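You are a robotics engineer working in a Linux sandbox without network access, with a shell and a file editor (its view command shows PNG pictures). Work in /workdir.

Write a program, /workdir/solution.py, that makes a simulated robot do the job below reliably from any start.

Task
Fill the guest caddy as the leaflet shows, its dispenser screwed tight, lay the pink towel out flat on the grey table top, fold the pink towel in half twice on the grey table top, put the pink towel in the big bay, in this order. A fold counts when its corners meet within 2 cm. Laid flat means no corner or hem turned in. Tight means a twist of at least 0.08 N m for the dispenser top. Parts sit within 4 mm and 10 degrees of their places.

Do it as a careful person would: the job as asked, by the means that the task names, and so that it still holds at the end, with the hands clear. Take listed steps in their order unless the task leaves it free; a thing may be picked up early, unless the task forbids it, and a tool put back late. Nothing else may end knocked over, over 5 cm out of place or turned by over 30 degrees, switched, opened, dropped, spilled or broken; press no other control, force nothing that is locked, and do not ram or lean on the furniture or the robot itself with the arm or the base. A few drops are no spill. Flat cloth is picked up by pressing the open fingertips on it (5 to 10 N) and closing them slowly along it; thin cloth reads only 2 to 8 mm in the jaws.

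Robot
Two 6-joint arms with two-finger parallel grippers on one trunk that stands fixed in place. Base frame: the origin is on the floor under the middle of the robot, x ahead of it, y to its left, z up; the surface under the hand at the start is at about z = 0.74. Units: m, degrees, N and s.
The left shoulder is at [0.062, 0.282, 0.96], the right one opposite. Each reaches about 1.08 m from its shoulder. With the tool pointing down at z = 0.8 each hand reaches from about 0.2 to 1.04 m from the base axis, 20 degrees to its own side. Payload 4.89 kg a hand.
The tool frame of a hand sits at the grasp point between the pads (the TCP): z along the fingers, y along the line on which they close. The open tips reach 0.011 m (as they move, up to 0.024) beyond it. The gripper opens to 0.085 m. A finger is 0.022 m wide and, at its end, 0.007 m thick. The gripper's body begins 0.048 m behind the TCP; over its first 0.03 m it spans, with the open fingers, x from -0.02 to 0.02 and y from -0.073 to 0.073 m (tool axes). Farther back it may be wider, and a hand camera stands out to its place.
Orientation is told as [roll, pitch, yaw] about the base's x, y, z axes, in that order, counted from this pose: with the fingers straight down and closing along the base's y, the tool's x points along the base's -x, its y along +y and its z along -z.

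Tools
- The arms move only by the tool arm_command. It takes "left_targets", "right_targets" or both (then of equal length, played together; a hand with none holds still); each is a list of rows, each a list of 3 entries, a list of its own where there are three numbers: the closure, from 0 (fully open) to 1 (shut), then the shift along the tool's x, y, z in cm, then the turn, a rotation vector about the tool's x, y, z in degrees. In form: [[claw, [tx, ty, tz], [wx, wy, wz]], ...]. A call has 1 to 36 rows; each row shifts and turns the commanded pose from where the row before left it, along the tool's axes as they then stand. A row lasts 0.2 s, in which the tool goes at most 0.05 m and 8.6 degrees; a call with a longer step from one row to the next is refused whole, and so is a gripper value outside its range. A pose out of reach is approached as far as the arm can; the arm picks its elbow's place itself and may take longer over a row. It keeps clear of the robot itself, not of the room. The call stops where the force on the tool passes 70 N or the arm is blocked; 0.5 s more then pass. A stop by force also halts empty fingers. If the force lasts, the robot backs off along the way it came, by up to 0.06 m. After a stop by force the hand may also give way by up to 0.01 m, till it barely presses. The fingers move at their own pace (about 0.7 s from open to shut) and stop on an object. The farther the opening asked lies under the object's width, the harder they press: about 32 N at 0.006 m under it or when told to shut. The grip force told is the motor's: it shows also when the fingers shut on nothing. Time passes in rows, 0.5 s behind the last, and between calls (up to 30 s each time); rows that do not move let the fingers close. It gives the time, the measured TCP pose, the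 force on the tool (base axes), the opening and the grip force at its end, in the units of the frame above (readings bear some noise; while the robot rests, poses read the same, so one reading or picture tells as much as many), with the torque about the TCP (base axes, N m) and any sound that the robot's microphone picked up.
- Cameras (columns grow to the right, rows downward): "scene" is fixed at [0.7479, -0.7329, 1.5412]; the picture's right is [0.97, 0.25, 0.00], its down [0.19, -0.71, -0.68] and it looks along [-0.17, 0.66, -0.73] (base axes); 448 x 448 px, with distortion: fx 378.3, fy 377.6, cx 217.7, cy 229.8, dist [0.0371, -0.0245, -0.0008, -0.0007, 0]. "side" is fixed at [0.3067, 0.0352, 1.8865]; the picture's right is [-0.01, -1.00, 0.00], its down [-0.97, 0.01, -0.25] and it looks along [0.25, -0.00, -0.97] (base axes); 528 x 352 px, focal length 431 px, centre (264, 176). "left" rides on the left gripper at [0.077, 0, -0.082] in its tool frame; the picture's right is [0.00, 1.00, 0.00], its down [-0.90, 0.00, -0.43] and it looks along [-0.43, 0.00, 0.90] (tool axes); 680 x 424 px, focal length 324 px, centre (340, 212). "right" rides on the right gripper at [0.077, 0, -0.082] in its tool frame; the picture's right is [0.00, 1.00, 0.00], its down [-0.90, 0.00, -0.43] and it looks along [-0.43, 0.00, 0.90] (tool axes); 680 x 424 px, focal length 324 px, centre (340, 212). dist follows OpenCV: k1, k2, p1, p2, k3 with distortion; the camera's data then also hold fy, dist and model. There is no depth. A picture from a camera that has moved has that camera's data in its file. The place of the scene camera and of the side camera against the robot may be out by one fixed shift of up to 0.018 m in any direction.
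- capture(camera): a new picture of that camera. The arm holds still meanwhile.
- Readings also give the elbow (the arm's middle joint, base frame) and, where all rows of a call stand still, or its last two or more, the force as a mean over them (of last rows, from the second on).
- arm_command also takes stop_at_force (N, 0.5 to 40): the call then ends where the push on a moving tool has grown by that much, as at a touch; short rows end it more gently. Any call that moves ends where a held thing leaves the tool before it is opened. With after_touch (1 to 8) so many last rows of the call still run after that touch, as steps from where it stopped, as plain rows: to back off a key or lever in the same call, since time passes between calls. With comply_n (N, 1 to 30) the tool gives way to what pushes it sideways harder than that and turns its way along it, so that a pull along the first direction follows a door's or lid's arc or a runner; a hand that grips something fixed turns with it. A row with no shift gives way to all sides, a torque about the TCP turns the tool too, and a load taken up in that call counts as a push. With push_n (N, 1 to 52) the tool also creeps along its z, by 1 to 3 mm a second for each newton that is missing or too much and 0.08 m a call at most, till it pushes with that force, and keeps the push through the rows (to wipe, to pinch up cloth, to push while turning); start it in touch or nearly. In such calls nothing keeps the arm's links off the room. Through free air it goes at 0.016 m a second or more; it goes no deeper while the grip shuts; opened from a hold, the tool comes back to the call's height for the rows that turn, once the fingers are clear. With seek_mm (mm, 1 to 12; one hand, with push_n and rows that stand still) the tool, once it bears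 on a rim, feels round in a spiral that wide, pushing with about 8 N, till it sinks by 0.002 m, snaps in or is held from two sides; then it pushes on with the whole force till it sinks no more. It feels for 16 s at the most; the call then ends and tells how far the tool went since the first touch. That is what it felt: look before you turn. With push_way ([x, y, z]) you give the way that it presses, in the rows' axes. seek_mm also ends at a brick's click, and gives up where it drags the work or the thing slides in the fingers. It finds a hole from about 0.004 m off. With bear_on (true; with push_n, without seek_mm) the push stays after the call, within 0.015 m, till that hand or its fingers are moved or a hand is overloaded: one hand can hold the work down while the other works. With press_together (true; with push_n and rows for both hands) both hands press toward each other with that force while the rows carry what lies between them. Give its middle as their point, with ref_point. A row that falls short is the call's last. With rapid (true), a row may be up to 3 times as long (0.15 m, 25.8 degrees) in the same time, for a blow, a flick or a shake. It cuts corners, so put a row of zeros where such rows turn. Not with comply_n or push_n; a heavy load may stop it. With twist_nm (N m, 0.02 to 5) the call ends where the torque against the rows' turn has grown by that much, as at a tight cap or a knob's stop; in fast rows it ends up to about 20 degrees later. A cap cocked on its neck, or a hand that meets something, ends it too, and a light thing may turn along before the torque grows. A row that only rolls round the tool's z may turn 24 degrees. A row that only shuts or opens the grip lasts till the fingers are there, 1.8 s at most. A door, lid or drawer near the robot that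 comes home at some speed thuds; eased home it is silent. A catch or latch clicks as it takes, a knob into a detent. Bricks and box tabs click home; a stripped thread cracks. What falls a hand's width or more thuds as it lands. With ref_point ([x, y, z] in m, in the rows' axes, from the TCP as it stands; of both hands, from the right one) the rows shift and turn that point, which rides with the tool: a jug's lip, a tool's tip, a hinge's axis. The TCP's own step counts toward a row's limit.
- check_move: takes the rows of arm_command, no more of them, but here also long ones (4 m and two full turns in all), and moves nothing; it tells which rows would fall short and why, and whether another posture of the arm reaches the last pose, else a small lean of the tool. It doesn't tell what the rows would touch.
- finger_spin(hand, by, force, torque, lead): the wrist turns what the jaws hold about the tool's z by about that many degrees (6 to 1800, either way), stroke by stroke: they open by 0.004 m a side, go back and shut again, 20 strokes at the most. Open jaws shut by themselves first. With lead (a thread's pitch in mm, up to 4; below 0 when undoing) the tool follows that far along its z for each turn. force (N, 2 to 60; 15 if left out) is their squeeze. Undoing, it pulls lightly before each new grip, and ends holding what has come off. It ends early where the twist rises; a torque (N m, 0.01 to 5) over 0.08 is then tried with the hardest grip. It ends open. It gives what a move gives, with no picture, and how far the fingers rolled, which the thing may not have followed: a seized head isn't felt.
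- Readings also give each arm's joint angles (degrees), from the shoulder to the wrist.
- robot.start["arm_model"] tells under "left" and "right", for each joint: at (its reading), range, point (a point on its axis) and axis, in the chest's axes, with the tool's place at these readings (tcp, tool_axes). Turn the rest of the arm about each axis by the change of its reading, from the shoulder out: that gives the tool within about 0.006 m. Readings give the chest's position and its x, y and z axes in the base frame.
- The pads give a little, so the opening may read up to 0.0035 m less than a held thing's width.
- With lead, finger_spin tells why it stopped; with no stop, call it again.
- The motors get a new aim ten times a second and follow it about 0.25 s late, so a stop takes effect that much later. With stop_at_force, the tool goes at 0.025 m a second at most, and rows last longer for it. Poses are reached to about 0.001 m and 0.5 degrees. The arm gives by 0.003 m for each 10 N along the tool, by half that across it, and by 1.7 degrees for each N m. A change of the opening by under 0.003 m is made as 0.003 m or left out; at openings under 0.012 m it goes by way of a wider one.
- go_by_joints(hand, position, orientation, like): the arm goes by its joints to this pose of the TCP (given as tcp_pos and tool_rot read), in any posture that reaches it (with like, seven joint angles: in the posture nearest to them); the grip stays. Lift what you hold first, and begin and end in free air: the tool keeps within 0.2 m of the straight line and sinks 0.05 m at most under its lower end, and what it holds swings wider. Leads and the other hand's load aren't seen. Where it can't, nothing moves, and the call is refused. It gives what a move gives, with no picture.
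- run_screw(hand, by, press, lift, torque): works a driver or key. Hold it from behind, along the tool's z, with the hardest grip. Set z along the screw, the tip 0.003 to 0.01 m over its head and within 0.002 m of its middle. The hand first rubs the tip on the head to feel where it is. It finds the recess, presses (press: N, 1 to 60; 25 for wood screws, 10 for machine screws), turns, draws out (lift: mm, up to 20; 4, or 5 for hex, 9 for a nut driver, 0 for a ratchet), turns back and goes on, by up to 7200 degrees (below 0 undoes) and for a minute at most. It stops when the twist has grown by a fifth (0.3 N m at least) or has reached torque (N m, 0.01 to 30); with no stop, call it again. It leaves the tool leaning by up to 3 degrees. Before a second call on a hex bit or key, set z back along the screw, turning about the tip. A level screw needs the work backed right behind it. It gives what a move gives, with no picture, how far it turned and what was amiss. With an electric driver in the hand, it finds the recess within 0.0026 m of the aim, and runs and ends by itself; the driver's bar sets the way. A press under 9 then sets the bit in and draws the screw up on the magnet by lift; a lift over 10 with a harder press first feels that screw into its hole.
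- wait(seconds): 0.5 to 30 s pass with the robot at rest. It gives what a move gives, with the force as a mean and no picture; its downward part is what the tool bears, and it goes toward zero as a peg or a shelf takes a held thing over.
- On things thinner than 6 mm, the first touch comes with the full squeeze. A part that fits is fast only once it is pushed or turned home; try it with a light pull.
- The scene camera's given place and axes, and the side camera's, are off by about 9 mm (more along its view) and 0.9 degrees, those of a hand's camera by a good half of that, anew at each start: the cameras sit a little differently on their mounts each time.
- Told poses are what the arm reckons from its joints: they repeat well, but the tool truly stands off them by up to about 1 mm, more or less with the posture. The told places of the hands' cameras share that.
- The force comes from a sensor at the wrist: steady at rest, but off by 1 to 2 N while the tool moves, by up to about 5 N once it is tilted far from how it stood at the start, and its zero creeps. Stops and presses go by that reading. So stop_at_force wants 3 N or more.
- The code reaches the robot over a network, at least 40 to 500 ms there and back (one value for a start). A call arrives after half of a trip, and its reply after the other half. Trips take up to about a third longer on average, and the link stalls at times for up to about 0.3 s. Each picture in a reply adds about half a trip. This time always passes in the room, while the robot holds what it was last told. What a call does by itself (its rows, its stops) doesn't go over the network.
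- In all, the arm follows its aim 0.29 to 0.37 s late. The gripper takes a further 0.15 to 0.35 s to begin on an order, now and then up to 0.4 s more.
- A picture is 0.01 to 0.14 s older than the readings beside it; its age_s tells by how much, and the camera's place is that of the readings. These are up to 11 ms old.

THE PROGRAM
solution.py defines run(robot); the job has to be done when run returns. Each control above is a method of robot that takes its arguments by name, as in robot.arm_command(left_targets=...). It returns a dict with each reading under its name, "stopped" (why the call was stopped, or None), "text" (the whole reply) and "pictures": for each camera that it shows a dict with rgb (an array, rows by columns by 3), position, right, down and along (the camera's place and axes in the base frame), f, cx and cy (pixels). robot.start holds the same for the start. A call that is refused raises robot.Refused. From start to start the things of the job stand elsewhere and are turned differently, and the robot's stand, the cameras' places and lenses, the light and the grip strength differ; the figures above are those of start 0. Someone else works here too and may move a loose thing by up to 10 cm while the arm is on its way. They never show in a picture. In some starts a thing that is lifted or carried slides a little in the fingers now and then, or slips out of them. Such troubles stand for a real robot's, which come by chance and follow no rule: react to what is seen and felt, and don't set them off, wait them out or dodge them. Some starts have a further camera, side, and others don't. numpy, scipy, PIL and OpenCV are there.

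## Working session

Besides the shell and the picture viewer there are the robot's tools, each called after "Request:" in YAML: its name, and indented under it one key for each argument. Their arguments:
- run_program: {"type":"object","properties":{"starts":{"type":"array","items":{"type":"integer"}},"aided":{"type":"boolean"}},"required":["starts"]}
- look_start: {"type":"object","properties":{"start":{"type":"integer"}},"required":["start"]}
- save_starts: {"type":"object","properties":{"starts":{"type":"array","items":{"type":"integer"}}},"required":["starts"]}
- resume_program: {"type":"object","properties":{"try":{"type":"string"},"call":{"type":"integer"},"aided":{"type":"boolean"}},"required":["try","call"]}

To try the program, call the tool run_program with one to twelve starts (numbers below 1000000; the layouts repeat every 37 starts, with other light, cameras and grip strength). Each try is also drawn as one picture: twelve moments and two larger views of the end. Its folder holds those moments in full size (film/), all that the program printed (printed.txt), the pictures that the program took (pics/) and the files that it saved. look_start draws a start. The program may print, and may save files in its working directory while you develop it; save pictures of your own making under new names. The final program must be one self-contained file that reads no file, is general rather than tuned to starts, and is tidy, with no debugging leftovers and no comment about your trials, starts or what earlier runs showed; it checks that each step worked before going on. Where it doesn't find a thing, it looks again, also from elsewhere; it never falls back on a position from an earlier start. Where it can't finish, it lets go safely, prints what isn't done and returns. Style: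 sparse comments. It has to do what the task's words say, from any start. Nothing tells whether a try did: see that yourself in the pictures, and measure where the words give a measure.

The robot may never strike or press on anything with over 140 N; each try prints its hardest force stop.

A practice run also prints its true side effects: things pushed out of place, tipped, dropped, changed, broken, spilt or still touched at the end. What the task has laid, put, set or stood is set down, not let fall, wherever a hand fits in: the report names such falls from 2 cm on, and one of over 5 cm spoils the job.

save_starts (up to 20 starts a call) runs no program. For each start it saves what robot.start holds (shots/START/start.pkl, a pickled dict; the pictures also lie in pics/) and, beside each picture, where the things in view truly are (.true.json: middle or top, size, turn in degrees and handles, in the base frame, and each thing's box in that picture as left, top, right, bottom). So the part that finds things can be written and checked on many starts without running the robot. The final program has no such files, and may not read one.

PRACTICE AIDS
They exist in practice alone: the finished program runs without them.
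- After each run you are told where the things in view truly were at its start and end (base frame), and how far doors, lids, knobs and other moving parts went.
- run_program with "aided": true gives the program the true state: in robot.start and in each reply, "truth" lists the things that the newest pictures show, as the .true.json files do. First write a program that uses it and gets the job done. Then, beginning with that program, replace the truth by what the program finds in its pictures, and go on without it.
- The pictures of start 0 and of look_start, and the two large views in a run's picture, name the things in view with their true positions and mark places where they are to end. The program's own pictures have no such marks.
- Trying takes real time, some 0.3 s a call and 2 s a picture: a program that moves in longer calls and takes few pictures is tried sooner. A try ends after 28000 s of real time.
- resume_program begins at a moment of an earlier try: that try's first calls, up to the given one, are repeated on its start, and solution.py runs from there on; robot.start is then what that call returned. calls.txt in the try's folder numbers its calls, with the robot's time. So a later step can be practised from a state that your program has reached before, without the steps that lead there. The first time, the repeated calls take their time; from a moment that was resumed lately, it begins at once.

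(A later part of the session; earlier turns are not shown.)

```bash
cd /workdir; cat src/f_job.py
```

```text
ORDER = ('bottle', 'pump', 'jar', 'lid', 'holder', 'soap')
SURE = {'bottle': 0.42, 'pump': 0.4, 'jar': 0.55, 'lid': 0.42, 'holder': 0.5, 'soap': 0.55}
FLAT = (1e-5, 1e-3, 1e-3)


def aimed(target, R, distance):
    """The tool pose with these axes whose camera looks at the target."""
    return Pose(target - R @ CAMERA(0, 0, distance), R)


class Job:
    """Looking and moving, for all the steps."""

    def __init__(self, robot):
        self.robot, self.body, self.room = robot, Body(robot), Room()
        self.hands = self.left, self.right = self.body.left, self.body.right
        keep_start(robot)  #D

    def look(self, hand):
        reply = self.robot.capture(camera=hand.side)
        keep(self, hand, reply)  #D
        return View(reply['pictures'][hand.side], hand.mount, hand.pose, hand.gap)

    def other(self, hand):
        return self.left if hand is self.right else self.right

    def rest(self, hand):
        """Where a hand waits while the other one works."""
        y = self.room.caddy.p[1] + (0.22 if hand is self.left else -0.72)
        return Pose([max(self.room.caddy.p[0] - 0.03, 0.45), y, 1.02], tool())

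    def route(self, hand, goal, claw=None):
        """Way points up, across and down to a pose, as low as is safe."""
        cloud, skip = gripper_cloud(max(hand.gap, 0.0852 * (1 - (hand.claw if claw is None else claw)))), None
        if hand.held:
            skip, grip = hand.held
            cloud = np.vstack([cloud, grip(SHAPES[skip].points[::2])])
        steps = hand.sweep(hand.pose, goal, np.linspace(0, 1, 13))
        far = norm((goal.p - hand.p)[:2]) > 0.12
        for level in np.arange(min(hand.p[2], goal.p[2]), 1.2, 0.015):
            way = [Pose(at(q.p, max(q.p[2], level)), q.R) for q in steps]
            if all(self.room.clearance(q(cloud), skip) > 0.014 and (not far or q(cloud)[:, 2].min() > TABLE + 0.07) for q in way[1:-1]):
                break
        return [(q.p, q.R, claw) for q in (way[0], way[4], way[8], way[12], goal)]

    def move(self, goals):
        """Take one or both hands to poses; an idle hand that is not at its rest goes there."""
        for hand in (self.left, self.right):
            if hand not in goals and norm(hand.p - self.rest(hand).p) > 0.02 and not hand.held:
                goals[hand] = (self.rest(hand), 0.0)
        stop = self.body.play({hand: self.route(hand, *goal) for hand, goal in goals.items()})
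        if stop:
            raise Failed(f'the arm stopped on its way ({stop})')

    def view(self, hand, target, distance=0.24, yaw=0.0):
        for pitch, more in ((10, 0), (22, 0), (-8, 0), (25, 0.08), (38, 0.08), (-22, 0.05)):
            pose = aimed(target, tool(yaw, pitch), distance + more)
            if hand.reaches(pose) and self.room.clearance(pose(gripper_cloud(0.085))) > 0.02:
                self.move({hand: (pose, 0.0)})
                return self.look(hand)
        return None

    def survey(self):
        """Find the caddy, the board and the leaflet, and fit each camera's mount on the first two."""
        room, hands = self.room, (self.left, self.right)
        views = {h: [] for h in hands}
        for x in (0.5, 0.62, 0.42):
            self.body.play({h: [(at(h.p, 1.1),), (vec(x, y, 1.14), tool(0, 18), 0.0)] for h, y in zip(hands, (0.25, -0.35))})
            for h in hands:
                views[h].append(self.look(h))
            room.caddy = find_slab(views[self.left], CADDY, (0.15, -0.1), (0.9, 0.6))
            room.board = find_slab(views[self.right], BOARD, (0.15, -0.8), (0.9, -0.05))
            if room.caddy and room.board:
                break
        else:
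            raise Failed('the caddy or the board is not to be seen')
        for yaw, ahead in ((65, 0.03), (0, 0.12), (-65, 0.03)):
            R = tool(yaw, 14)
            self.body.play({h: [(q.p, q.R)] for h, q in ((self.left, aimed(room.caddy(ahead, 0, 0) + heading(yaw) * 0.02, R, 0.42)),
                                                         (self.right, aimed(room.board(ahead, 0, 0), R, 0.42)))})
            for h in hands:
                views[h].append(self.look(h))
        room.caddy, room.board = (fit(shape, pose, views[h], (20, 12, 6, 4, 3, 2, 2), (0.01, 0.01) + FLAT + (3,), mount=h.mount)
                                  for h, shape, pose in zip(hands, (CADDY, BOARD), (room.caddy, room.board)))
        for h in hands:
            h.mount['known'] = True
            for v in views[h]:
                v.update()
        middle = (room.caddy.p + room.board.p)[:2] / 2
        room.leaflet = find_leaflet([views[h][k] for h in hands for k in (0, -2)], middle + (0.15, -0.1), middle + (0.35, 0.17))
        room.map_cloth(views[self.right] + views[self.left][:1])
        log('survey', room.caddy.p, room.caddy.yaw, support(CADDY, room.caddy, views[self.left]), room.board.p, support(BOARD, room.board, views[self.right]), room.leaflet and room.leaflet.p, [(h.mount['fix'].p * 1000).round(1).tolist() for h in hands])  #D
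        return views[self.right]

    def search(self, name, views, around, radius):
        """Find a part anywhere within the radius; returns whether it was found."""
        room, shape = self.room, SHAPES[name]
        cells = lattice(around[:2] - radius, around[:2] + radius, 0.004)
        heat = cv2.GaussianBlur(colour_map(views, shape.colour, cells, TABLE + (0.05 if name == 'jar' else 0.025)), (0, 0), 2.5 if name == 'pump' else 4)
        places = np.dstack([cells, np.zeros_like(heat)])
        heat[places[..., 0] < min(room.caddy.p[0], room.board.p[0]) - 0.21] = 0
        if room.leaflet:
            behind = room.leaflet.inverse()(places)
            heat[(behind[..., 0] > -0.01) & (np.abs(behind[..., 1]) < 0.22)] = 0
        taken = [(n, p(0, 0, MIDDLE[n])) for n, p in room.parts.items() if n != name]
        for _, p in taken:
            heat[np.linalg.norm(cells - p[:2], axis=2) < 0.028] = 0
        found = []
        for spot in peaks(heat, cells, 0.045, 0.08, 4 if name == 'soap' else 7):
            near = best_views(views, at(spot, TABLE + 0.02), 3)
            found += [(score, pose, near) for score, pose in guesses(name, spot, near)]
        best = (SURE[name], None)
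        for _, pose, near in sorted(found, key=lambda f: -f[0])[:5]:
            pose = fit(shape, pose, near, (7, 5, 3, 2), (0.01, 0.01, 0.005, 8, 8, 10))
            score = support(shape, pose, near)
            if score > best[0] and all(norm((pose(0, 0, MIDDLE[name]) - p)[:2]) > 0.025 for _, p in taken):
                best = (score, pose)
        if best[1]:
            room.parts[name] = best[1]
        log('search', name, best[0], best[1] and err(name, best[1]))  #D
        return best[1] is not None

    def refit(self, name, views, loose=(0.005, 0.005, 0.003, 4, 4, 6)):
        """Check a part's known pose against new pictures; returns whether they bear it out."""
        shape, old = SHAPES[name], self.room.parts[name]
        others = self.room.near(name, old(0, 0, MIDDLE[name]))
        pose = fit(shape, old, views, (8, 5, 3, 2), loose, others)
        score = min(support(shape, pose, [v], others) for v in views[-1:])
        log('refit', name, len(views), score, err(name, pose))  #D
        if score < 0.75 * SURE[name]:
            return False
        self.room.parts[name] = pose
        return True

    def track_caddy(self, view):
        room = self.room
        others = [(SHAPES[n], p) for n, p in room.parts.items() if norm(p.p - room.caddy.p) < 0.25]
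        pose = fit(CADDY, room.caddy, [view], (6, 4, 2), (0.003, 0.003) + FLAT + (1,), others)
        log('caddy', (pose.p - room.caddy.p)[:2] * 1000, pose.yaw, support(CADDY, pose, [view], others), err('caddy', pose))  #D
        room.caddy = pose


class Filling(Job):
    def fill(self):
        views = self.survey()
        for name in ('lid', 'soap', 'jar', 'holder', 'bottle', 'pump'):
            self.search(name, views, self.room.board.p, 0.34)
        for name in ORDER:
            self.install(name)

    def install(self, name):
        self.tried = []
        for _ in range(8):
            try:
                if self.advance(name):
                    return
            except Failed as trouble:
                print(f'{name}: {trouble}')
                log('FAILED', name, trouble)  #D
                self.back_off()
        raise Failed(f'the {name} could not be fitted')

    def back_off(self):
        for hand in (self.left, self.right):
            if hand.held:
                raise Failed('still holding')
            if hand.p[2] < 0.9:
                self.body.go(hand, (hand.p - 0.06 * hand.R[:, 2],), (at(hand.p - 0.06 * hand.R[:, 2], 0.93),))

    def advance(self, name):
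        """Bring a part one carry nearer to its place; returns whether it is there."""
        room = self.room
        hand, views = self.sight(name)
        pose = room.parts[name]
        stage = room.caddy(0, BAY_Y - 0.015, FLOOR)
        upright = [rz(room.caddy.yaw + a) for a in range(0, 360, SAME_AFTER[name])]
        goals = []
        if hand is self.left and (name == 'pump' or pose.tilt < 30):
            home = room.goal(name)
            goals += [(Pose(home.p, home.R @ rz(a)), 0) for a in range(0, 360, SAME_AFTER[name])]
        elif name != 'pump':
            goals += [(Pose(stage, R), 0) for R in upright]
        if pose.tilt > 30 and (hand is self.right or not room.in_bay(name)):
            for spin in (0, 180) if name == 'pump' else range(0, 360, 90):
                R = rz(room.caddy.yaw) @ rot([-103 if name == 'pump' else -90, 0, 0]) @ rz(spin)
                p = room.caddy(-0.03, BAY_Y, FLOOR) - R[:, 2] * (0 if name == 'pump' else MIDDLE[name])
                goals.append((Pose(at(p, stage[2] - (SHAPES[name].points @ R[2]).min()), R), 3))
        grasp = self.pick(hand, name, goals, views)
        final = hand is self.left and norm(grasp.goal.p - room.goal(name).p) < 0.02
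        self.put(hand, name, grasp, final)
        if final and name == 'pump':
            self.screw()
        return final and self.confirm(name)

    def hand_for(self, name):
        p = self.room.parts[name].p
        return self.left if p[1] > self.room.caddy.p[1] - 0.14 else self.right

    def sight(self, name):
        """Look at a part from close by; returns the hand that is to take it, and its pictures."""
        room = self.room
        if name in room.parts:
            hand, spot = self.hand_for(name), room.parts[name](0, 0, MIDDLE[name])
            views = [self.view(hand, spot)]
            if views[0] and self.refit(name, views):
                return hand, views
            views = [v for v in views + [self.view(hand, spot, 0.36, a) for a in (40, -40)] if v]
            if self.search(name, views, spot, 0.2) and hand is self.hand_for(name):
                return hand, best_views(views, room.parts[name].p, 2)
        raise Failed('it is not to be seen')

    def pick(self, hand, name, goals, views):
        room, shape = self.room, SHAPES[name]
        for _ in range(3):
            before = room.parts[name]
            grasp = plan_grasp(room, hand, self.rest(self.other(hand)).p, name, goals, self.tried)
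            if not grasp:
                raise Failed('no way to take it')
            start = before @ grasp.hold
            log('plan', name, hand.side, grasp.cost, 'w', grasp.width, grasp.opening, 'yaw', round(yaw_of(start.R)), 'lean', round(angle(start.R[:, 2], -UP)), 'goal tilt', round(grasp.goal.tilt))  #D
            back = tip_reach(grasp.opening) - start.inverse()(before(shape.points))[:, 2].min() + 0.025
            self.move({hand: (start + -min(back, 0.09) * start.R[:, 2], claw_for(grasp.opening))})
            views = views[-1:] + [self.look(hand)]
            if not self.refit(name, views):
                raise Failed('it is no longer there')
            if norm((room.parts[name] @ grasp.hold).p - start.p) < 0.006:
                break
        start = room.parts[name] @ grasp.hold
        z = start.R[:, 2]
        above = start.p - z * ((start.p - hand.p) @ z - 0.005)
        stop = self.body.go(hand, (above, start.R), (start.p,), step=0.005, stop_at_force=6)
        show(self.body, 'down', hand, start.p)  #D
        if stop and (start.p - hand.p) @ z > 0.005:
            self.tried.append(grasp)
            raise Failed('the fingers met something on the way down')
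        self.body.go(hand, (None, None, 1.0))
        show(self.body, 'shut', hand)  #D
        if not -0.005 < hand.gap - grasp.width < 0.005:
            self.tried.append(grasp)
            self.body.go(hand, (None, None, claw_for(grasp.opening)))
            raise Failed('the grip missed')
        grip = hand.pose.inverse() @ room.parts[name]
        hand.held = (name, grip + (0, (grasp.hold.inverse().p - grip.p)[1], 0))
        return grasp

    def feel_grip(self, hand, width):
        if hand.gap < width - 0.008:
            name, grip = hand.held
            self.room.parts[name], hand.held = hand.pose @ grip, None
            raise Failed('it slipped from the fingers')

    def put(self, hand, name, grasp, final):
        room, shape = self.room, SHAPES[name]
        goal = grasp.goal
        depth = {'pump': 0.068, 'lid': 0.008, 'soap': 0.02}.get(name, 0.01) if final else 0.003
        self.body.go(hand, (hand.p + 0.025 * UP,), step=0.02)
        show(self.body, 'lifted', hand)  #D
        self.feel_grip(hand, grasp.width)
        try:
            self.move({hand: (goal @ hand.held[1].inverse() + (depth + 0.025) * UP,)})
        finally:
            self.feel_grip(hand, grasp.width)
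        view = self.look(hand)
        carried = fit(shape, hand.pose @ hand.held[1], [view], (10, 6, 4, 2), (0.003, 0.0005, 0.002, 0.7, 4, 0.7), axes=hand.R)
        log('in hand', name, support(shape, carried, [view]), (hand.pose.inverse()(carried(0, 0, MIDDLE[name])) - hand.held[1](0, 0, MIDDLE[name])) * 1000, rotvec(hand.R.T @ carried.R @ hand.held[1].R.T).round(1), err(name, carried))  #D
        room.parts[name] = carried
        hand.held = (name, hand.pose.inverse() @ carried)
        if final:
            was = room.goal(name)
            self.track_caddy(view)
            if name in SEATS:
                self.refit(SEATS[name][0], [view], (0.002, 0.002, 0.0003, 0.3, 0.3, 2))
            goal = room.goal(name) @ was.inverse() @ goal
        end = goal @ hand.held[1].inverse()
        self.body.go(hand, (end.p + (depth + 0.006) * UP, end.R), step=0.02)
        sink = 0.008 if name == 'pump' and final else 0.002
        way = [(end.p + h * UP, end.R) for h in np.r_[np.arange(depth + 0.002, 0.008, -0.004), np.arange(0.006, -sink - 0.001, -0.002)]]
        self.body.go(hand, *way, stop_at_force=4)
        show(self.body, 'put ' + name, hand, end.p)  #D
        room.parts[name] = hand.pose @ hand.held[1]
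        if hand.p[2] - end.p[2] > 0.005 and final:
            self.body.go(hand, (None,), push_n=8, seek_mm=5)
            show(self.body, 'seek', hand, end.p); log(self.body.reply['text'][:300])  #D
        room.parts[name], hand.held = hand.pose @ hand.held[1], None
        self.body.go(hand, (None, None, claw_for(max(grasp.width + 0.01, 0.02))))
        self.body.go(hand, (hand.p - 0.05 * hand.R[:, 2],), step=0.025)

    def screw(self):
        hand, room = self.left, self.room
        for k in range(3):
            pose = room.parts['pump']
            view = self.view(hand, pose(0, 0, 0.01), 0.2)
            self.refit('pump', [view], (0.002, 0.002, 0.003, 3, 3, 10))
            pose = room.parts['pump']
            yaw = min((wrap(pose.yaw + a) for a in (0, 180)), key=lambda y: -y if y < 150 else 999)
            p = at(room.parts['bottle'].p, pose.p[2] + 0.002 + tip_reach(0.032))
            self.move({hand: (Pose(p + 0.05 * UP, tool(yaw)), claw_for(0.05))})
            self.body.go(hand, (p, tool(yaw)), step=0.005, stop_at_force=6)
            self.body.go(hand, (None, None, 1.0))
            show(self.body, 'regrip', hand, p)  #D
            for j in range(int((yaw + 170) // 60)):
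                reply = self.body.call('arm_command', left_targets=[[1.0, [0, 0, 0], [0, 0, 10]]] * 6, push_n=4, twist_nm=0.15)
                show(self.body, 'twist', hand); log('   ', hand.torque, hand.q, reply['text'][:200] if j == 0 or reply['stopped'] else '')  #D
                if reply['stopped']:
                    break
            turned = yaw_of(hand.R) - yaw
            room.parts['pump'] = Pose(pose.p, rz(turned) @ pose.R)
            self.body.go(hand, (None, None, claw_for(0.05)))
            self.body.go(hand, (hand.p + 0.06 * UP,))
            if reply['stopped']:
                break

    def confirm(self, name):
        view = self.view(self.left, self.room.parts[name](0, 0, MIDDLE[name]), 0.22)
        self.track_caddy(view)
        self.refit(name, [view], (0.003, 0.003, 0.002, 3, 3, 4))
        pose, goal = self.room.parts[name], self.room.goal(name)
        log('confirm', name, (pose.p - goal.p) * 1000, pose.tilt, pose.yaw, TRUTH.get(NAMES[name]))  #D
        return True
```

```bash
cd /workdir; cat src/e_room.py src/d_models.py
```

```text
def gripper_cloud(gap):
    """Points on the outside of a gripper with its camera and wrist, in tool axes."""
    tip, y = tip_reach(gap), gap / 2
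    heights = vec(0, 6, 13, 21, 29, 37, 44, 51, 60) / 1000
    outer = y + np.interp(heights, [0, 0.018, 0.037, 0.048], [0.0075, 0.011, 0.02, 0.033])
    points = [(x * (1 + 6 * h), s * b, tip - h) for h, o in zip(heights, outer) for b in (y, (y + o) / 2, o)
              for x in (-0.011, 0, 0.011) for s in (-1, 1)]
    points += [(x, b, -0.048) for x in (-0.02, 0, 0.02) for b in np.linspace(-y - 0.03, y + 0.03, 9)]
    points += [(x, b, z) for x in (-0.02, 0.02) for b in (-0.07, 0.07) for z in (-0.062, -0.08)]
    points += [(x, b, z) for x in (0.055, 0.08, 0.105) for b in (-0.025, 0, 0.025) for z in (-0.068, -0.105)]
    return np.vstack([points] + [ring(r, z, n=14) for r, z in ((0.04, -0.078), (0.045, -0.12), (0.05, -0.17), (0.06, -0.24))])


class Room:
    """What is known to stand on the table."""

    def __init__(self):
        self.caddy = self.board = self.leaflet = None
        self.parts = {}
        self.cells = lattice((0.1, -1.0), (1.1, 0.6), 0.005)
        self.cloth = np.zeros(self.cells.shape[:2], np.float32)

    def map_cloth(self, views):
        self.cloth[:] = 0
        for colour, top in (('pink', 0.04), ('blue', 0.11)):
            mask = np.uint8(colour_map(views, colour, self.cells, TABLE + 0.012) > 0.45)
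            inside = cv2.distanceTransform(mask, cv2.DIST_L2, 3) * 0.005
            self.cloth = np.maximum(self.cloth, np.minimum(top, inside * (0.4 + 8 * top)))

    def solids(self, skip=None):
        fixed = [(WALLS, self.caddy), (BOARD, self.board), (POST, self.board), (EASEL, self.leaflet)]
        return [s for s in fixed if s[1]] + [(SHAPES[n], p) for n, p in self.parts.items() if n != skip]

    def near(self, name, p):
        """The things close to p that may hide the part there."""
        return [(s, q) for s, q in self.solids(name) if s not in (EASEL, BOARD) and s.distance(q.inverse()(p[None])) < 0.029]

    def clearance(self, points, skip=None):
        """The least distance of the points from anything; cloth counts as soft."""
        heap = sample(self.cloth, ((points[:, :2] - self.cells[0, 0]) / 0.005)[:, ::-1])
        soft = np.where(heap > 0.003, 0.006 + 0.25 * (points[:, 2] - TABLE - heap), 1)
        soft = np.maximum(soft, points[:, 2] - TABLE - heap)
        return min([points[:, 2].min() - TABLE, soft.min()]
                   + [shape.distance(pose.inverse()(points)) for shape, pose in self.solids(skip)])

    def goal(self, name):
        """Where a part belongs."""
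        if name in WELL_X:
            return self.caddy @ Pose([WELL_X[name], WELL_Y, FLOOR])
        under, height = SEATS[name]
        return Pose(at(self.parts[under].p, TABLE + FLOOR + height), rz(self.parts[under].yaw) if name == 'soap' else np.eye(3))

    def in_bay(self, name):
        p = self.caddy.inverse()(self.parts[name](0, 0, MIDDLE[name]))
        return abs(p[0]) < 0.125 and abs(p[1] - BAY_Y) < 0.09


SEATS = {'pump': ('bottle', 0.085), 'lid': ('jar', 0.0526), 'soap': ('holder', 0.003)}
SAME_AFTER = {'bottle': 90, 'pump': 45, 'jar': 30, 'lid': 30, 'holder': 180, 'soap': 180}
# Where the jaws may close: middle, bearings of the closing line, width, how far the tips may pass the middle, cost.
ROUND, SQUARE, ACROSS, ALONG = range(0, 360, 15), range(0, 360, 90), (90, 270), (0, 180)
GRIPS = {
    'bottle': [((0, 0, 0.058), SQUARE, 0.05, (0.016, 0.006), 0), ((0, 0, 0.042), SQUARE, 0.05, (0.014,), 0.1),
               ((0, 0, 0.0865), ROUND, 0.0238, (0.004,), 2)],
    'pump': [((0, 0, 0.0083), ROUND, 0.0318, (0.009, 0.005), 0), ((0, 0, 0.037), ROUND, 0.0192, (0.005,), 2.5)],
    'jar': [((0, 0, 0.04), ROUND, 0.054, (0.012, 0), 0)],
    'lid': [((0, 0, 0.021), ROUND, 0.0146, (0.0045,), 0)],
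    'holder': [((x, 0, 0.016), ACROSS, 0.0556, (0.009, 0.0035), 40 * abs(x)) for x in (0, -0.012, 0.012, -0.024, 0.024)]
              + [((0, y, 0.016), ACROSS, 0.003, (0.007,), 3) for y in (-0.0263, 0.0263)],
    'soap': [((x, 0, 0.02), ACROSS, 0.0428, (0.011, 0.004, -0.002), 40 * abs(x)) for x in (0, -0.01, 0.01, -0.02, 0.02)]
            + [((0, 0, 0.02), ALONG, 0.0706, (0.011,), 2)],
}


class Grasp:
    """A hold on a part (the tool in the part's axes), and where the part is to go in it."""

    def __init__(self, hold, width, cost):
        self.hold, self.width, self.cost = hold, width, cost
        self.opening = self.goal = None


def grasps(hand, name, pose):
    back = pose.inverse()
    for middle, bearings, width, depths, cost in GRIPS[name]:
        for y in (pose.R @ heading(b) for b in bearings):
            if abs(y[2]) > 0.55:
                continue
            for lean in (0, -12, 12, -25, 25, -38, 38, -48, 48):
                z = rot(y * lean) @ unit(y * y[2] - UP)
                R = np.c_[np.cross(y, z), y, z]
                turned = abs(wrap(yaw_of(R) - hand.swing(pose.p) / 2))
                for k, depth in enumerate(depths):
                    hold = back @ Pose(pose(middle) + z * (depth - tip_reach(width)), R)
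                    yield Grasp(hold, width, cost + 0.5 * k + 0.025 * angle(z, -UP) + 2 * abs(y[2]) + (turned / 130) ** 2)


def tightness(clearance, enough):
    return 3 * max(0, 1 - clearance / enough) ** 2 + 20 * (clearance < 0.0005)


def plan_grasp(room, hand, other, name, goals, avoid=()):
    """The best hold that takes the part from where it is to one of the goals (pose, cost)."""
    pose, shape = room.parts[name], SHAPES[name]
    best, least = None, 30
    for g in sorted(grasps(hand, name, pose), key=lambda g: g.cost):
        if g.cost + min(extra for _, extra in goals) >= least:
            break
        start = pose @ g.hold
        options = []
        for goal, extra in goals:
            end = goal @ g.hold
            lean = angle(end.R[:, 2], -UP)
            if lean < 60:
                options.append((extra + 0.015 * lean + abs(wrap(yaw_of(end.R) - yaw_of(start.R))) / 300
                                + (wrap(yaw_of(end.R) - hand.swing(end.p) / 2) / 130) ** 2, goal))
        options.sort(key=lambda o: o[0])
        cost = g.cost + sum(3 for a in avoid if angle(a.hold.R[:, 1], g.hold.R[:, 1]) % 160 < 20)
        if not options or cost + options[0][0] >= least:
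            continue
        fits = []
        for spare in (0.016, 0.009):
            opening = min(max(g.width + spare, 0.02), 0.085)
            cloud = gripper_cloud(opening)
            own = shape.distance(g.hold(cloud))
            around = min(room.clearance(start(cloud), name), room.clearance(start(gripper_cloud(g.width)), name))
            fits.append((tightness(around, 0.007) + tightness(own, 0.003) + 60 * (0.016 - spare), opening))
        extra, g.opening = min(fits)
        cost += extra
        if cost + options[0][0] >= least or not (hand.reaches(start) and hand.reaches(start + 0.1 * UP)):
            continue
        for extra, goal in options:
            end = goal @ g.hold
            if cost + extra >= least:
                break
            extra += tightness(min(room.clearance(end(gripper_cloud(g.width + w)), name) for w in (0, 0.008)), 0.003)
            apart = norm((end(0, 0, -0.24) - other)[:2]) > 0.24
            if cost + extra < least and apart and hand.reaches(end) and hand.reaches(end + 0.08 * UP):
                best, least, g.goal = g, cost + extra, goal
    if best:
        best.cost = least
    return best


# Models stand on z = 0 with their long side along x. The pump's z = 0 is its collar's lower edge, x its spout.
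WELL_Y, FLOOR = 0.0967, 0.006
WELL_X = {'bottle': 0.0944, 'jar': 0.0141, 'holder': -0.0769}
BAY_Y = -0.0442


def block(hx, hy, low, high, r=0.0, bevel=0.0, y=0.0):
    levels = [(low, bevel), (low + 0.3 * bevel, 0.3 * bevel), (low + bevel, 0),
              (high - bevel, 0), (high - 0.3 * bevel, 0.3 * bevel), (high, bevel)]
    return [frame(hx - d, hy - d, z, r and max(r - d, 0.0005), y=y) for z, d in (levels if bevel else levels[::5])]


def rod(radius, low, high, x=0.0, y=0.0, n=28):
    return [ring(radius, z, x, y, n) for z in (low, high)]


CADDY = Shape('wood', [block(0.13, 0.0958, 0, 0.0293, y=-0.0442), block(0.13, 0.046, 0, 0.0153, y=0.094)],
              [(frame(0.1235, 0.0893, 0.0293, y=-0.0442), 0),
               (frame(0.0265, 0.0265, 0.0153, x=WELL_X['bottle'], y=WELL_Y), 0),
               (ring(0.0285, 0.0153, WELL_X['jar'], WELL_Y), 0),
               (frame(0.0435, 0.0295, 0.0153, x=WELL_X['holder'], y=WELL_Y), 0)], 0.008)
WALLS = Shape('wood', [block(0.13, 0.046, 0, 0.0153, y=0.094), block(0.13, 0.14, 0, FLOOR)]
              + [block(0.13, 0.0035, 0, 0.0293, y=y) for y in (-0.1365, 0.0481)]
              + [[p + (x, 0, 0) for p in block(0.0035, 0.0958, 0, 0.0293, y=-0.0442)] for x in (-0.1265, 0.1265)])
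EASEL = Shape('metal', [[np.array([(x, y, z) for y in (-0.21, 0.21) for x, z in ((0, 0), (0.153, 0.265), (0.2, 0))])]])
BOARD = Shape('board', [block(0.16, 0.085, 0, 0.0085)], spacing=0.006)
POST = Shape('board', [rod(0.011, 0, 0.085, 0.1, 0.045, 12)])
SPOUT = [p @ rot([0, 90, 0]).T + [0, 0, 0.0377] for p in rod(0.0031, 0.005, 0.032, n=10)]
SHAPES = {
    'bottle': Shape('green', [block(0.025, 0.025, 0, 0.0797, 0.005, 0.005), rod(0.0119, 0.078, 0.091)],
                    [(ring(0.0119, 0.091), -1), (ring(0.0085, 0.091), 1)], trust=0.7),
    'pump': Shape('metal', [rod(0.0159, 0, 0.0167, n=20), rod(0.0041, 0.016, 0.032, n=10), rod(0.0096, 0.0315, 0.0428, n=16),
                            SPOUT, rod(0.0028, -0.0607, 0.001, n=10)], spacing=0.0025),
    'jar': Shape('green', [rod(0.027, 0, 0.06)], [(ring(0.027, 0.06), -1), (ring(0.0234, 0.06), 1)], trust=0.7),
    'lid': Shape('wood', [rod(0.0269, 0.0074, 0.0134), rod(0.0073, 0.0124, 0.029, n=16), rod(0.022, 0, 0.008)],
                 [(ring(0.025, 0.0134), 0), (ring(0.0058, 0.029), 0)]),
    'holder': Shape('green', [block(0.0418, 0.0278, 0, 0.022, 0.0074)], [(frame(0.0388, 0.0248, 0.022, 0.0045), 1)]),
    'soap': Shape('yellow', [block(0.0353, 0.0214, 0, 0.03, 0.006, 0.005)]),
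}
# The ways a part may lie: its turn from upright, and the yaw after which it looks the same.
RESTS = {
    'bottle': [((0, 0, 0), 90), ((0, 90, 0), 360)],
    'pump': [((103, 0, 0), 360), ((-103, 0, 0), 360)],
    'jar': [((0, 0, 0), 1), ((0, 90, 0), 360)],
    'lid': [((0, 0, 0), 1)],
    'holder': [((0, 0, 0), 180)],
    'soap': [((0, 0, 0), 180), ((90, 0, 0), 180)],
}
```

```bash
cd /workdir; ls runs; ls runs/ | grep 021; cat tools/tf.py tools/tv.py tools/tl.sh tools/mont.py; python tools/tf.py 021 17 91 128 | head -80
```

```text
003_start1
004_start0
005_start0
006_start16
006_start17
006_start26
006_start27
007_start0
007_start1
007_start12
007_start13
007_start15
007_start17
007_start2
007_start25
007_start27
007_start28
007_start34
007_start4
008_start0
008_start1
008_start12
008_start15
008_start28
008_start34
010_start100
010_start101
010_start16
010_start17
010_start26
010_start27
010_start53
010_start54
010_start63
010_start64
010_start90
010_start91
011_start100
011_start101
011_start16
011_start17
011_start26
011_start27
011_start53
011_start54
011_start63
011_start64
011_start90
011_start91
013_start107
013_start128
013_start16
013_start165
013_start17
013_start202
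013_start33
013_start53
013_start54
013_start70
013_start90
013_start91
014_start107
015_start54
016_start107
017_start107
018_start107
019_start107
020_start107
020_start128
020_start16
020_start165
020_start17
020_start202
020_start33
020_start53
020_start54
020_start70
020_start90
020_start91
021_start107
021_start128
021_start16
021_start165
021_start17
021_start202
021_start33
021_start53
021_start54
021_start70
021_start90
021_start91
021_start107
021_start128
021_start16
021_start165
021_start17
021_start202
021_start33
021_start53
021_start54
021_start70
021_start90
021_start91
import sys,re,glob,numpy as np
# compact view of towel runs
np.set_printoptions(linewidth=200)
def rel(T,ref): return ' '.join('(%d,%d,%d)'%(*np.round((p-ref)[:2]*1000),round((p[2]-.74)*1000)) for p in T)
for s in sys.argv[2:]:
    L=open(f'/workdir/runs/{sys.argv[1]}_start{s}/log.txt').read().split('\n'); out=[]; folds=[]; T=None; stage=0; flat=False
    for l in L:
        m=re.search(r'  T\w* (\[\[.*?\]\])',l)
        if m: T=np.array(eval(m[1]))
        m=re.search(r'pinch (\d+) c(\S+) ([lr]) .* gap (\S+)',l)
        if m: out.append(f'{m[3]}{m[2]}:{m[4]}')
        m=re.search(r'(diagonal|edge length) (\S+)',l)
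        if m: out.append('(%s%s)'%(m[1][0],m[2][1:]))
        m=re.search(r'trailing \S+ (\S+)',l)
        if m: out.append('t%.1f'%float(m[1]))
        if 'right flap' in l: out.append('RF')
        if 'FAILED' in l: out.append('X['+l.split('FAILED')[1][1:28]+']')
        m=re.search(r' *(\d+)   O \S+ (\S+) (\S+) area (\S+) (\w+) (FLAT)?',l)
        if m and (m[5]=='whole' or flat): 
            if flat and T is not None:
                D=np.linalg.norm((T[:,None]-T[None])[...,:2],axis=2)
                if D.max()>0.3:
                    pairs=sorted([(D[i,j],i,j) for i in range(4) for j in range(i)])[:2]
                    folds.append(f'   {m[1]}s strip {m[3]} '+' '.join(rel([T[max((i,j),key=lambda k:T[k,2])]],T[min((i,j),key=lambda k:T[k,2])]) for _,i,j in pairs))
                else: folds.append(f'   {m[1]}s pack  {m[3]} '+rel(T[np.argsort(T[:,2])],T.mean(0))+' max %d'%(D.max()*1000))
            else: out.append('{%s %s%s}'%(m[1],m[4],m[6] or ''))
            if m[6]: flat=True
    print(s,' '.join(out)); print('\n'.join(folds))
import sys
__name__='x'; exec(open('/workdir/tools/t_outline.py').read())
ims=[];lab=[]
for a in sys.argv[3:]:
    run,_,sel=a.partition(':'); V=views8(run)
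    V=[v for v in V if (v.tag in eval('['+sel+']') if sel else v.tag>=8)]
    for v in V:
        try: im=draw_outline(v,Outline(v))
        except Failed: im=bgr(v.raw)
        ims.append(im); lab.append('%s %d'%(run[9:],v.tag))
montage(ims,int(sys.argv[1]),'v/m.png',float(sys.argv[2]),lab)
#!/bin/sh
r=$1; shift
for s in "$@"; do echo == $s; grep -v "carry\|pic \|survey\|nudge\|  T \|zone\|Tmid\|Tend\| tips \| tug " runs/${r}_start$s/log.txt | sed 's/ sides .*//; s/ \+/ /g; s/off \[.*\] yaw/yaw/; s/ F \[[^]]*\]//; s/\(area [0-9.]* [a-z]* *F*L*A*T*\).*/\1/; s/; the commanded.*//; s/0\.\([0-9]\)/.\1/g' | cut -c1-150 | tail -n +2; done
import sys, cv2, numpy as np
def montage(files, cols, out, scale=1.0, labels=None):
    ims=[cv2.imread(f) if isinstance(f,str) else f for f in files]
    ims=[cv2.resize(i,None,fx=scale,fy=scale,interpolation=cv2.INTER_AREA if scale<1 else cv2.INTER_CUBIC) for i in ims]
    h=max(i.shape[0] for i in ims); w=max(i.shape[1] for i in ims)
    rows=(len(ims)+cols-1)//cols
    M=np.zeros((rows*h,cols*w,3),np.uint8)
    for k,i in enumerate(ims):
        r,c=divmod(k,cols); M[r*h:r*h+i.shape[0],c*w:c*w+i.shape[1]]=i
        if labels: cv2.putText(M,str(labels[k]),(c*w+3,r*h+16),0,0.55,(0,0,255),2)
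    cv2.imwrite(out,M)
if __name__=='__main__':
    out,cols,scale=sys.argv[1],int(sys.argv[2]),float(sys.argv[3])
    fs=sys.argv[4:]
    montage(fs,cols,out,scale,[f.replace('/pics','').replace('.png','')[-18:] for f in fs])
17 {39 0.305} l2:4.4 t0.6 r0:6.3 (d.454) l1:4.4 X[the towel was lost or caugh] {125 0.457} l1:4.8 t0.7 r-1:7.1 (d.426) l0:4.4 (e.358) {205 0.928} l1:5.7 r2:5.7 (e.324) {234 1.026FLAT} l0:4.4 r3:2.3 l1:10.7 l-1:13.7
   267s strip [0.15,0.434] (-19,-1,9) (-25,12,9)
   302s pack  [0.168,0.22] (5,-8,3) (-12,18,3) (-18,-8,3) (25,-1,17) max 43
   331s pack  [0.201,0.185] (20,-36,9) (1,-7,9) (-19,17,27) (-1,27,32) max 66
91 {36 0.304} l2:5.6 t0.5 r0:5.6 (d.447) l3:5.6 (e.350) {112 1.032FLAT} l3:4.3 r0:5.6 l2:8.3 l-1:17.5
   143s strip [0.154,0.436] (-32,-8,9) (-35,0,9)
   176s pack  [0.156,0.221] (13,-15,3) (0,32,3) (-2,-13,21) (-11,-3,34) max 48
   205s pack  [0.208,0.158] (10,12,9) (-5,3,14) (-3,2,34) (-1,-15,42) max 29
128 {37 0.304} l2:6.9 t0.5 r0:6.9 (d.463) l3:6.9 (e.351) {117 1.023FLAT} l3:6.9 r0:6.0 l2:9.9 l-1:15.6
   148s strip [0.147,0.445] (-36,9,9) (-42,-5,9)
   182s pack  [0.161,0.231] (25,16,3) (-30,49,3) (-4,-14,11) (7,-51,28) max 106
   211s pack  [0.204,0.153] (20,7,9) (-9,-16,9) (-4,6,10) (-9,2,15) max 37
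```

```bash
cd /workdir; tail -n 62 runs/021_start91/log.txt | cut -c1-260
```

```text
  86   O [0.535,-0.185] 1.7 [0.254,0.506] area 0.652 cut  [0.435,-0.438]:2.6 [0.592,-0.269]:0.9 [0.661,-0.08]:0.8 [0.442,0.067]:0.8
  95 pinch 44 c3 l off [-10.6 -17.5  -4.4] yaw -34 F [1.8,2.1,7.0] gap 5.6 
  98 carry l off [-0.4 -1.4 -2. ] yaw -0 F [0.4,-0.3,0.7] gap 5.3 
  98 carry r off [ 0.9 -0.2  0.7] yaw 90 F [0.1,0.2,-0.8] gap 5.6 
  98 edge length 0.350 [0, -90]
  98   Tp [[0.348,-0.352,1.012],[0.356,-0.349,0.801],[0.315,0.061,0.801],[0.353,0.023,1.007]] 0.160 1.039 sides [0.211,0.412,0.213,0.375]
 106 carry l off [-0.2  1.  -0.6] yaw -0 F [-0.2,0.2,0.2] gap 4.0 
 106 carry r off [0.6 1.2 1.3] yaw 90 F [-0.6,0.4,0.1] gap 5.6 
 112 pic 11 r
 112   T [[0.693,-0.34,0.745],[0.422,-0.367,0.743],[0.386,0.048,0.745],[0.657,0.064,0.743]] 0.990 0.749 sides [0.272,0.417,0.271,0.406]
 112   O [0.534,-0.149] 4.8 [0.286,0.424] area 1.032 whole FLAT [0.419,-0.368]:0.9 [0.693,-0.344]:1.2 [0.657,0.065]:0.6 [0.384,0.052]:0.8
 124 pinch 48 c3 l off [-22.5  -1.2  -3.8] yaw -85 F [2.5,1.0,6.6] gap 4.3 
 124 pinch 48 c0 r off [-22.9  -2.   -3.1] yaw 95 F [2.4,0.3,6.8] gap 5.6 
 126 carry l off [-1.4 -1.3 -3.5] yaw -90 F [0.1,0.4,0.1] gap 4.3 
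 126 carry r off [-0.8  0.7 -3.2] yaw 90 F [0.1,0.1,-0.7] gap 5.3 
 126   Tp [[0.696,-0.363,1.004],[0.671,-0.362,0.793],[0.655,0.05,0.795],[0.694,0.043,1.002]] 0.180 1.034 sides [0.212,0.412,0.211,0.406]
 131 carry l off [0.6 1.2 0.8] yaw -90 F [0.6,-0.1,0.5] gap 4.3 
 131 carry r off [-1.1  0.7  1.2] yaw 90 F [0.8,0.4,0.0] gap 5.3 
 131   Tp [[0.464,-0.363,0.777],[0.657,-0.364,0.743],[0.655,0.053,0.743],[0.464,0.045,0.774]] 0.780 0.806 sides [0.196,0.417,0.194,0.408]
 134 carry l off [-0.4  0.2 -0.4] yaw -90 F [-0.1,0.2,0.0] gap 4.3 
 134 carry r off [ 0.7 -0.3 -0.2] yaw 90 F [0.0,0.5,-0.3] gap 5.3 
 134 pic 12 l
 134   Tmid [[0.564,-0.364,0.797],[0.657,-0.364,0.743],[0.655,0.053,0.743],[0.561,0.044,0.795]] 0.580 0.827 sides [0.108,0.417,0.108,0.408]
 134 shifts [0.656,0.028,0.74] [0.002,0.007,0.0]
 134 pic 13 r
 134   Tmid [[0.564,-0.364,0.797],[0.657,-0.364,0.743],[0.655,0.053,0.743],[0.561,0.044,0.795]] 0.580 0.827 sides [0.108,0.417,0.108,0.408]
 134 shifts [0.656,-0.347,0.74] [0.003,0.001,0.0]
 136 carry l off [-0.1  0.4 -0.2] yaw -90 F [0.9,-0.1,0.9] gap 4.3 
 136 carry r off [-0.9  0.6  0.3] yaw 90 F [0.4,-0.1,0.6] gap 5.3 
 136 pic 14 l
 136   Tend [[0.618,-0.359,0.747],[0.663,-0.361,0.743],[0.658,0.052,0.743],[0.619,0.048,0.748]] 0.520 0.771 sides [0.045,0.413,0.04,0.407]
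 136 tips [0.602,0.032,0.752] [0.658,0.032,0.74]
 136 pic 15 r
 136   Tend [[0.618,-0.359,0.747],[0.663,-0.361,0.743],[0.658,0.052,0.743],[0.619,0.048,0.748]] 0.520 0.771 sides [0.045,0.413,0.04,0.407]
 136 tips [0.603,-0.342,0.752] [0.66,-0.343,0.74]
 143 pic 16 r
 143   T [[0.631,-0.36,0.749],[0.666,-0.36,0.743],[0.658,0.052,0.743],[0.626,0.044,0.749]] 0.550 0.771 sides [0.036,0.412,0.034,0.404]
 143   O [0.589,-0.157] 0.5 [0.154,0.436] area 0.556 whole  [0.527,-0.372]:2.0 [0.666,-0.361]:0.7 [0.659,0.053]:0.9 [0.522,0.056]:2.0
 154 pinch 60 c2 l off [  1.1 -28.8  -2.1] yaw 0 F [0.5,2.9,10.0] gap 8.3 
 158 carry l off [ 1.1 -3.3 -4.2] yaw 0 F [0.6,0.6,-0.9] gap 7.9 
 158   Tp [[0.652,-0.009,0.788],[0.636,0.002,0.776],[0.644,0.042,1.127],[0.63,0.036,1.144]] 0.060 1.166 sides [0.023,0.353,0.023,0.36]
 165 carry l off [-1.2  0.9 -0.2] yaw -0 F [-0.5,1.8,1.0] gap 7.6 
 165   Tp [[0.65,-0.046,0.743],[0.635,0.002,0.743],[0.644,-0.306,0.802],[0.629,-0.31,0.819]] 0.420 0.844 sides [0.05,0.314,0.023,0.276]
 168 carry l off [-0.5  0.8 -1.1] yaw 0 F [0.9,0.0,0.7] gap 7.6 
 168 pic 17 l
 168   Tmid [[0.649,-0.046,0.743],[0.635,0.002,0.743],[0.643,-0.135,0.834],[0.629,-0.141,0.851]] 0.300 0.873 sides [0.05,0.165,0.023,0.145]
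 168 shifts [0.589,-0.01,0.74] [-0.024,0.013,0.0] [0.004,0.02,0.0]
 171 carry l off [-0.1 -0.4  0.3] yaw 0 F [0.9,-0.5,1.8] gap 7.6 
 171 pic 18 l
 171   Tend [[0.649,-0.038,0.743],[0.636,-0.004,0.743],[0.632,-0.042,0.764],[0.617,-0.041,0.765]] 0.260 0.779 sides [0.036,0.044,0.015,0.039]
 171 tips [0.579,-0.062,0.758] [0.579,0.007,0.74]
 176 pic 19 l
 176   T [[0.649,-0.041,0.743],[0.636,0.006,0.743],[0.634,-0.039,0.761],[0.625,-0.029,0.774]] 0.270 0.792 sides [0.049,0.049,0.019,0.041]
 176   O [0.578,-0.101] 1.9 [0.156,0.221] area 0.284 whole  [0.514,-0.206]:1.4 [0.659,-0.196]:2.4 [0.635,0.005]:2.4
 186 pinch 55 c-1 l off [-0.2 26.7 -4.5] yaw 2 F [0.5,-0.6,12.4] gap 17.5 
 186   Tp [[0.647,-0.036,0.743],[0.633,0.012,0.743],[0.632,-0.033,0.761],[0.622,-0.024,0.774]] 0.230 0.791 sides [0.05,0.048,0.019,0.042]
 190 carry l off [ 0.   0.8 -6.2] yaw 2 F [0.2,0.1,0.7] gap 15.8 
 193 carry l off [ 0.3  0.  -0.5] yaw 90 F [0.8,-0.2,0.4] gap 12.9 
 198 carry l off [-0.2  0.2  1.7] yaw 90 F [-1.4,1.8,6.7] gap 13.2 
 205 pic 20 l
 205   T [[0.413,0.236,0.749],[0.398,0.227,0.754],[0.4,0.226,0.774],[0.402,0.209,0.782]] 0.240 0.789 sides [0.018,0.02,0.019,0.044]
 205   O [0.493,0.166] 2.6 [0.208,0.158] area 0.262 whole  [0.393,0.083]:0.9 [0.594,0.118]:2.2 [0.585,0.25]:1.9 [0.39,0.234]:1.8
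```

```bash
cd /workdir; ls runs/021_start91 runs/021_start91/film; grep -n -B3 -A3 "70 N\|force" runs/021_start16/log.txt | cut -c1-260 | head -30;  grep -n -B3 -A3 "70 N\|force" runs/021_start53/log.txt | cut -c1-260 | head -40; grep zone runs/021_start{16,53,90}/log.txt; grep survey runs/021_start{16,53,90}/log.txt
```

```text
runs/021_start91:
calls.txt
film
film.png
log.txt
pics
printed.txt
solution.py
start.pkl
views.pkl

runs/021_start91/film:
00_0s.png
01_18s.png
02_36s.png
03_55s.png
04_75s.png
05_86s.png
06_101s.png
07_124s.png
08_139s.png
09_158s.png
10_186s.png
11_205s.png
30-  92 carry l off [0.1 1.  0.7] yaw 45 F [0.0,-2.9,0.1] gap 3.9 
31-  92 carry r off [ 3.9  0.8 10.7] yaw 45 F [6.9,8.7,29.1] gap 3.9 
32-  93 carry l off [-0.9  0.9  0. ] yaw 45 F [-0.2,0.2,0.1] gap 3.9 
33:  93 FAILED the arm stopped on its way (stopped in row 2 (right hand): the force on the tool passed its limit at 70 N (the readings are from after the stop); the commanded pose is now the measured one)
34- 108 carry r off [-0.4 -0.6 -1.2] yaw 45 F [-0.4,0.1,-0.2] gap 3.9 
35- 114 pic 10 r
36- 114   T [[0.47,-0.31,0.743],[0.534,-0.142,0.743],[0.301,0.006,0.745],[0.561,-0.063,0.743]] 0.400 0.777 sides [0.18,0.276,0.269,0.263]
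runs/021_start16/log.txt:  34 zone 0.265 0.635 -0.395 0.075 [0.455,-0.16,0.74] 0.031
runs/021_start53/log.txt:  37 zone 0.265 0.645 -0.394 0.074 [0.465,-0.16,0.74] 0.032
runs/021_start90/log.txt:  32 zone 0.264 0.635 -0.395 0.074 [0.455,-0.161,0.74] 0.033
runs/021_start16/log.txt:  12 survey [0.445,0.18,0.74] -0.128 0.850 [0.434,-0.449,0.74] 0.878 [0.645,-0.097,0.74] [[-0.8, 3.5, -0.4], [2.6, -1.0, -9.4]]
runs/021_start53/log.txt:  13 survey [0.445,0.181,0.74] -0.281 0.880 [0.434,-0.449,0.74] 0.879 [0.645,-0.096,0.74] [[-0.5, 3.6, -8.0], [0.8, -2.6, -9.0]]
runs/021_start90/log.txt:  11 survey [0.444,0.18,0.74] 0.313 0.852 [0.434,-0.449,0.74] 0.806 [0.644,-0.097,0.74] [[-3.4, 4.8, -5.5], [-5.1, 0.4, -2.9]]
```

```bash
cd /workdir; python tools/tv.py 2 1.0 021_start91:14,16,18,19; grep -n "Tend\|  T \|tips" runs/021_start17/log.txt | tail -n 12 | cut -c1-200
```

```text
61: 177   T [[0.635,-0.055,0.743],[0.385,0.05,0.743],[0.558,-0.28,0.743],[0.435,-0.398,0.762]] 0.570 0.788 sides [0.271,0.373,0.172,0.398]
71: 205   T [[0.654,0.062,0.743],[0.382,0.019,0.744],[0.468,-0.39,0.743],[0.598,-0.338,0.743]] 0.900 0.762 sides [0.275,0.418,0.14,0.404]
82: 234   T [[0.694,0.049,0.743],[0.422,0.045,0.744],[0.416,-0.357,0.743],[0.688,-0.369,0.743]] 0.980 0.751 sides [0.272,0.402,0.272,0.418]
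103: 260   Tend [[0.599,0.059,0.744],[0.647,0.059,0.743],[0.661,-0.359,0.744],[0.628,-0.349,0.749]] 0.530 0.768 sides [0.048,0.418,0.035,0.409]
104: 260 tips [0.594,0.044,0.753] [0.644,0.044,0.74]
106: 260   Tend [[0.599,0.059,0.745],[0.647,0.059,0.743],[0.661,-0.359,0.744],[0.628,-0.349,0.749]] 0.530 0.768 sides [0.048,0.418,0.035,0.409]
107: 260 tips [0.614,-0.341,0.752] [0.664,-0.341,0.74]
109: 267   T [[0.629,0.057,0.749],[0.648,0.058,0.743],[0.662,-0.359,0.744],[0.637,-0.347,0.749]] 0.530 0.762 sides [0.02,0.417,0.028,0.404]
122: 297   Tend [[0.632,-0.04,0.78],[0.624,-0.038,0.743],[0.603,-0.01,0.743],[0.596,-0.035,0.743]] 0.280 0.789 sides [0.038,0.035,0.026,0.052]
123: 297 tips [0.585,-0.075,0.76] [0.584,-0.015,0.74]
125: 302   T [[0.639,-0.024,0.757],[0.619,-0.032,0.743],[0.602,-0.006,0.743],[0.596,-0.032,0.743]] 0.280 0.787 sides [0.026,0.031,0.027,0.046]
133: 331   T [[0.404,0.257,0.772],[0.386,0.247,0.767],[0.406,0.223,0.749],[0.425,0.194,0.749]] 0.280 0.795 sides [0.021,0.036,0.035,0.07]
```

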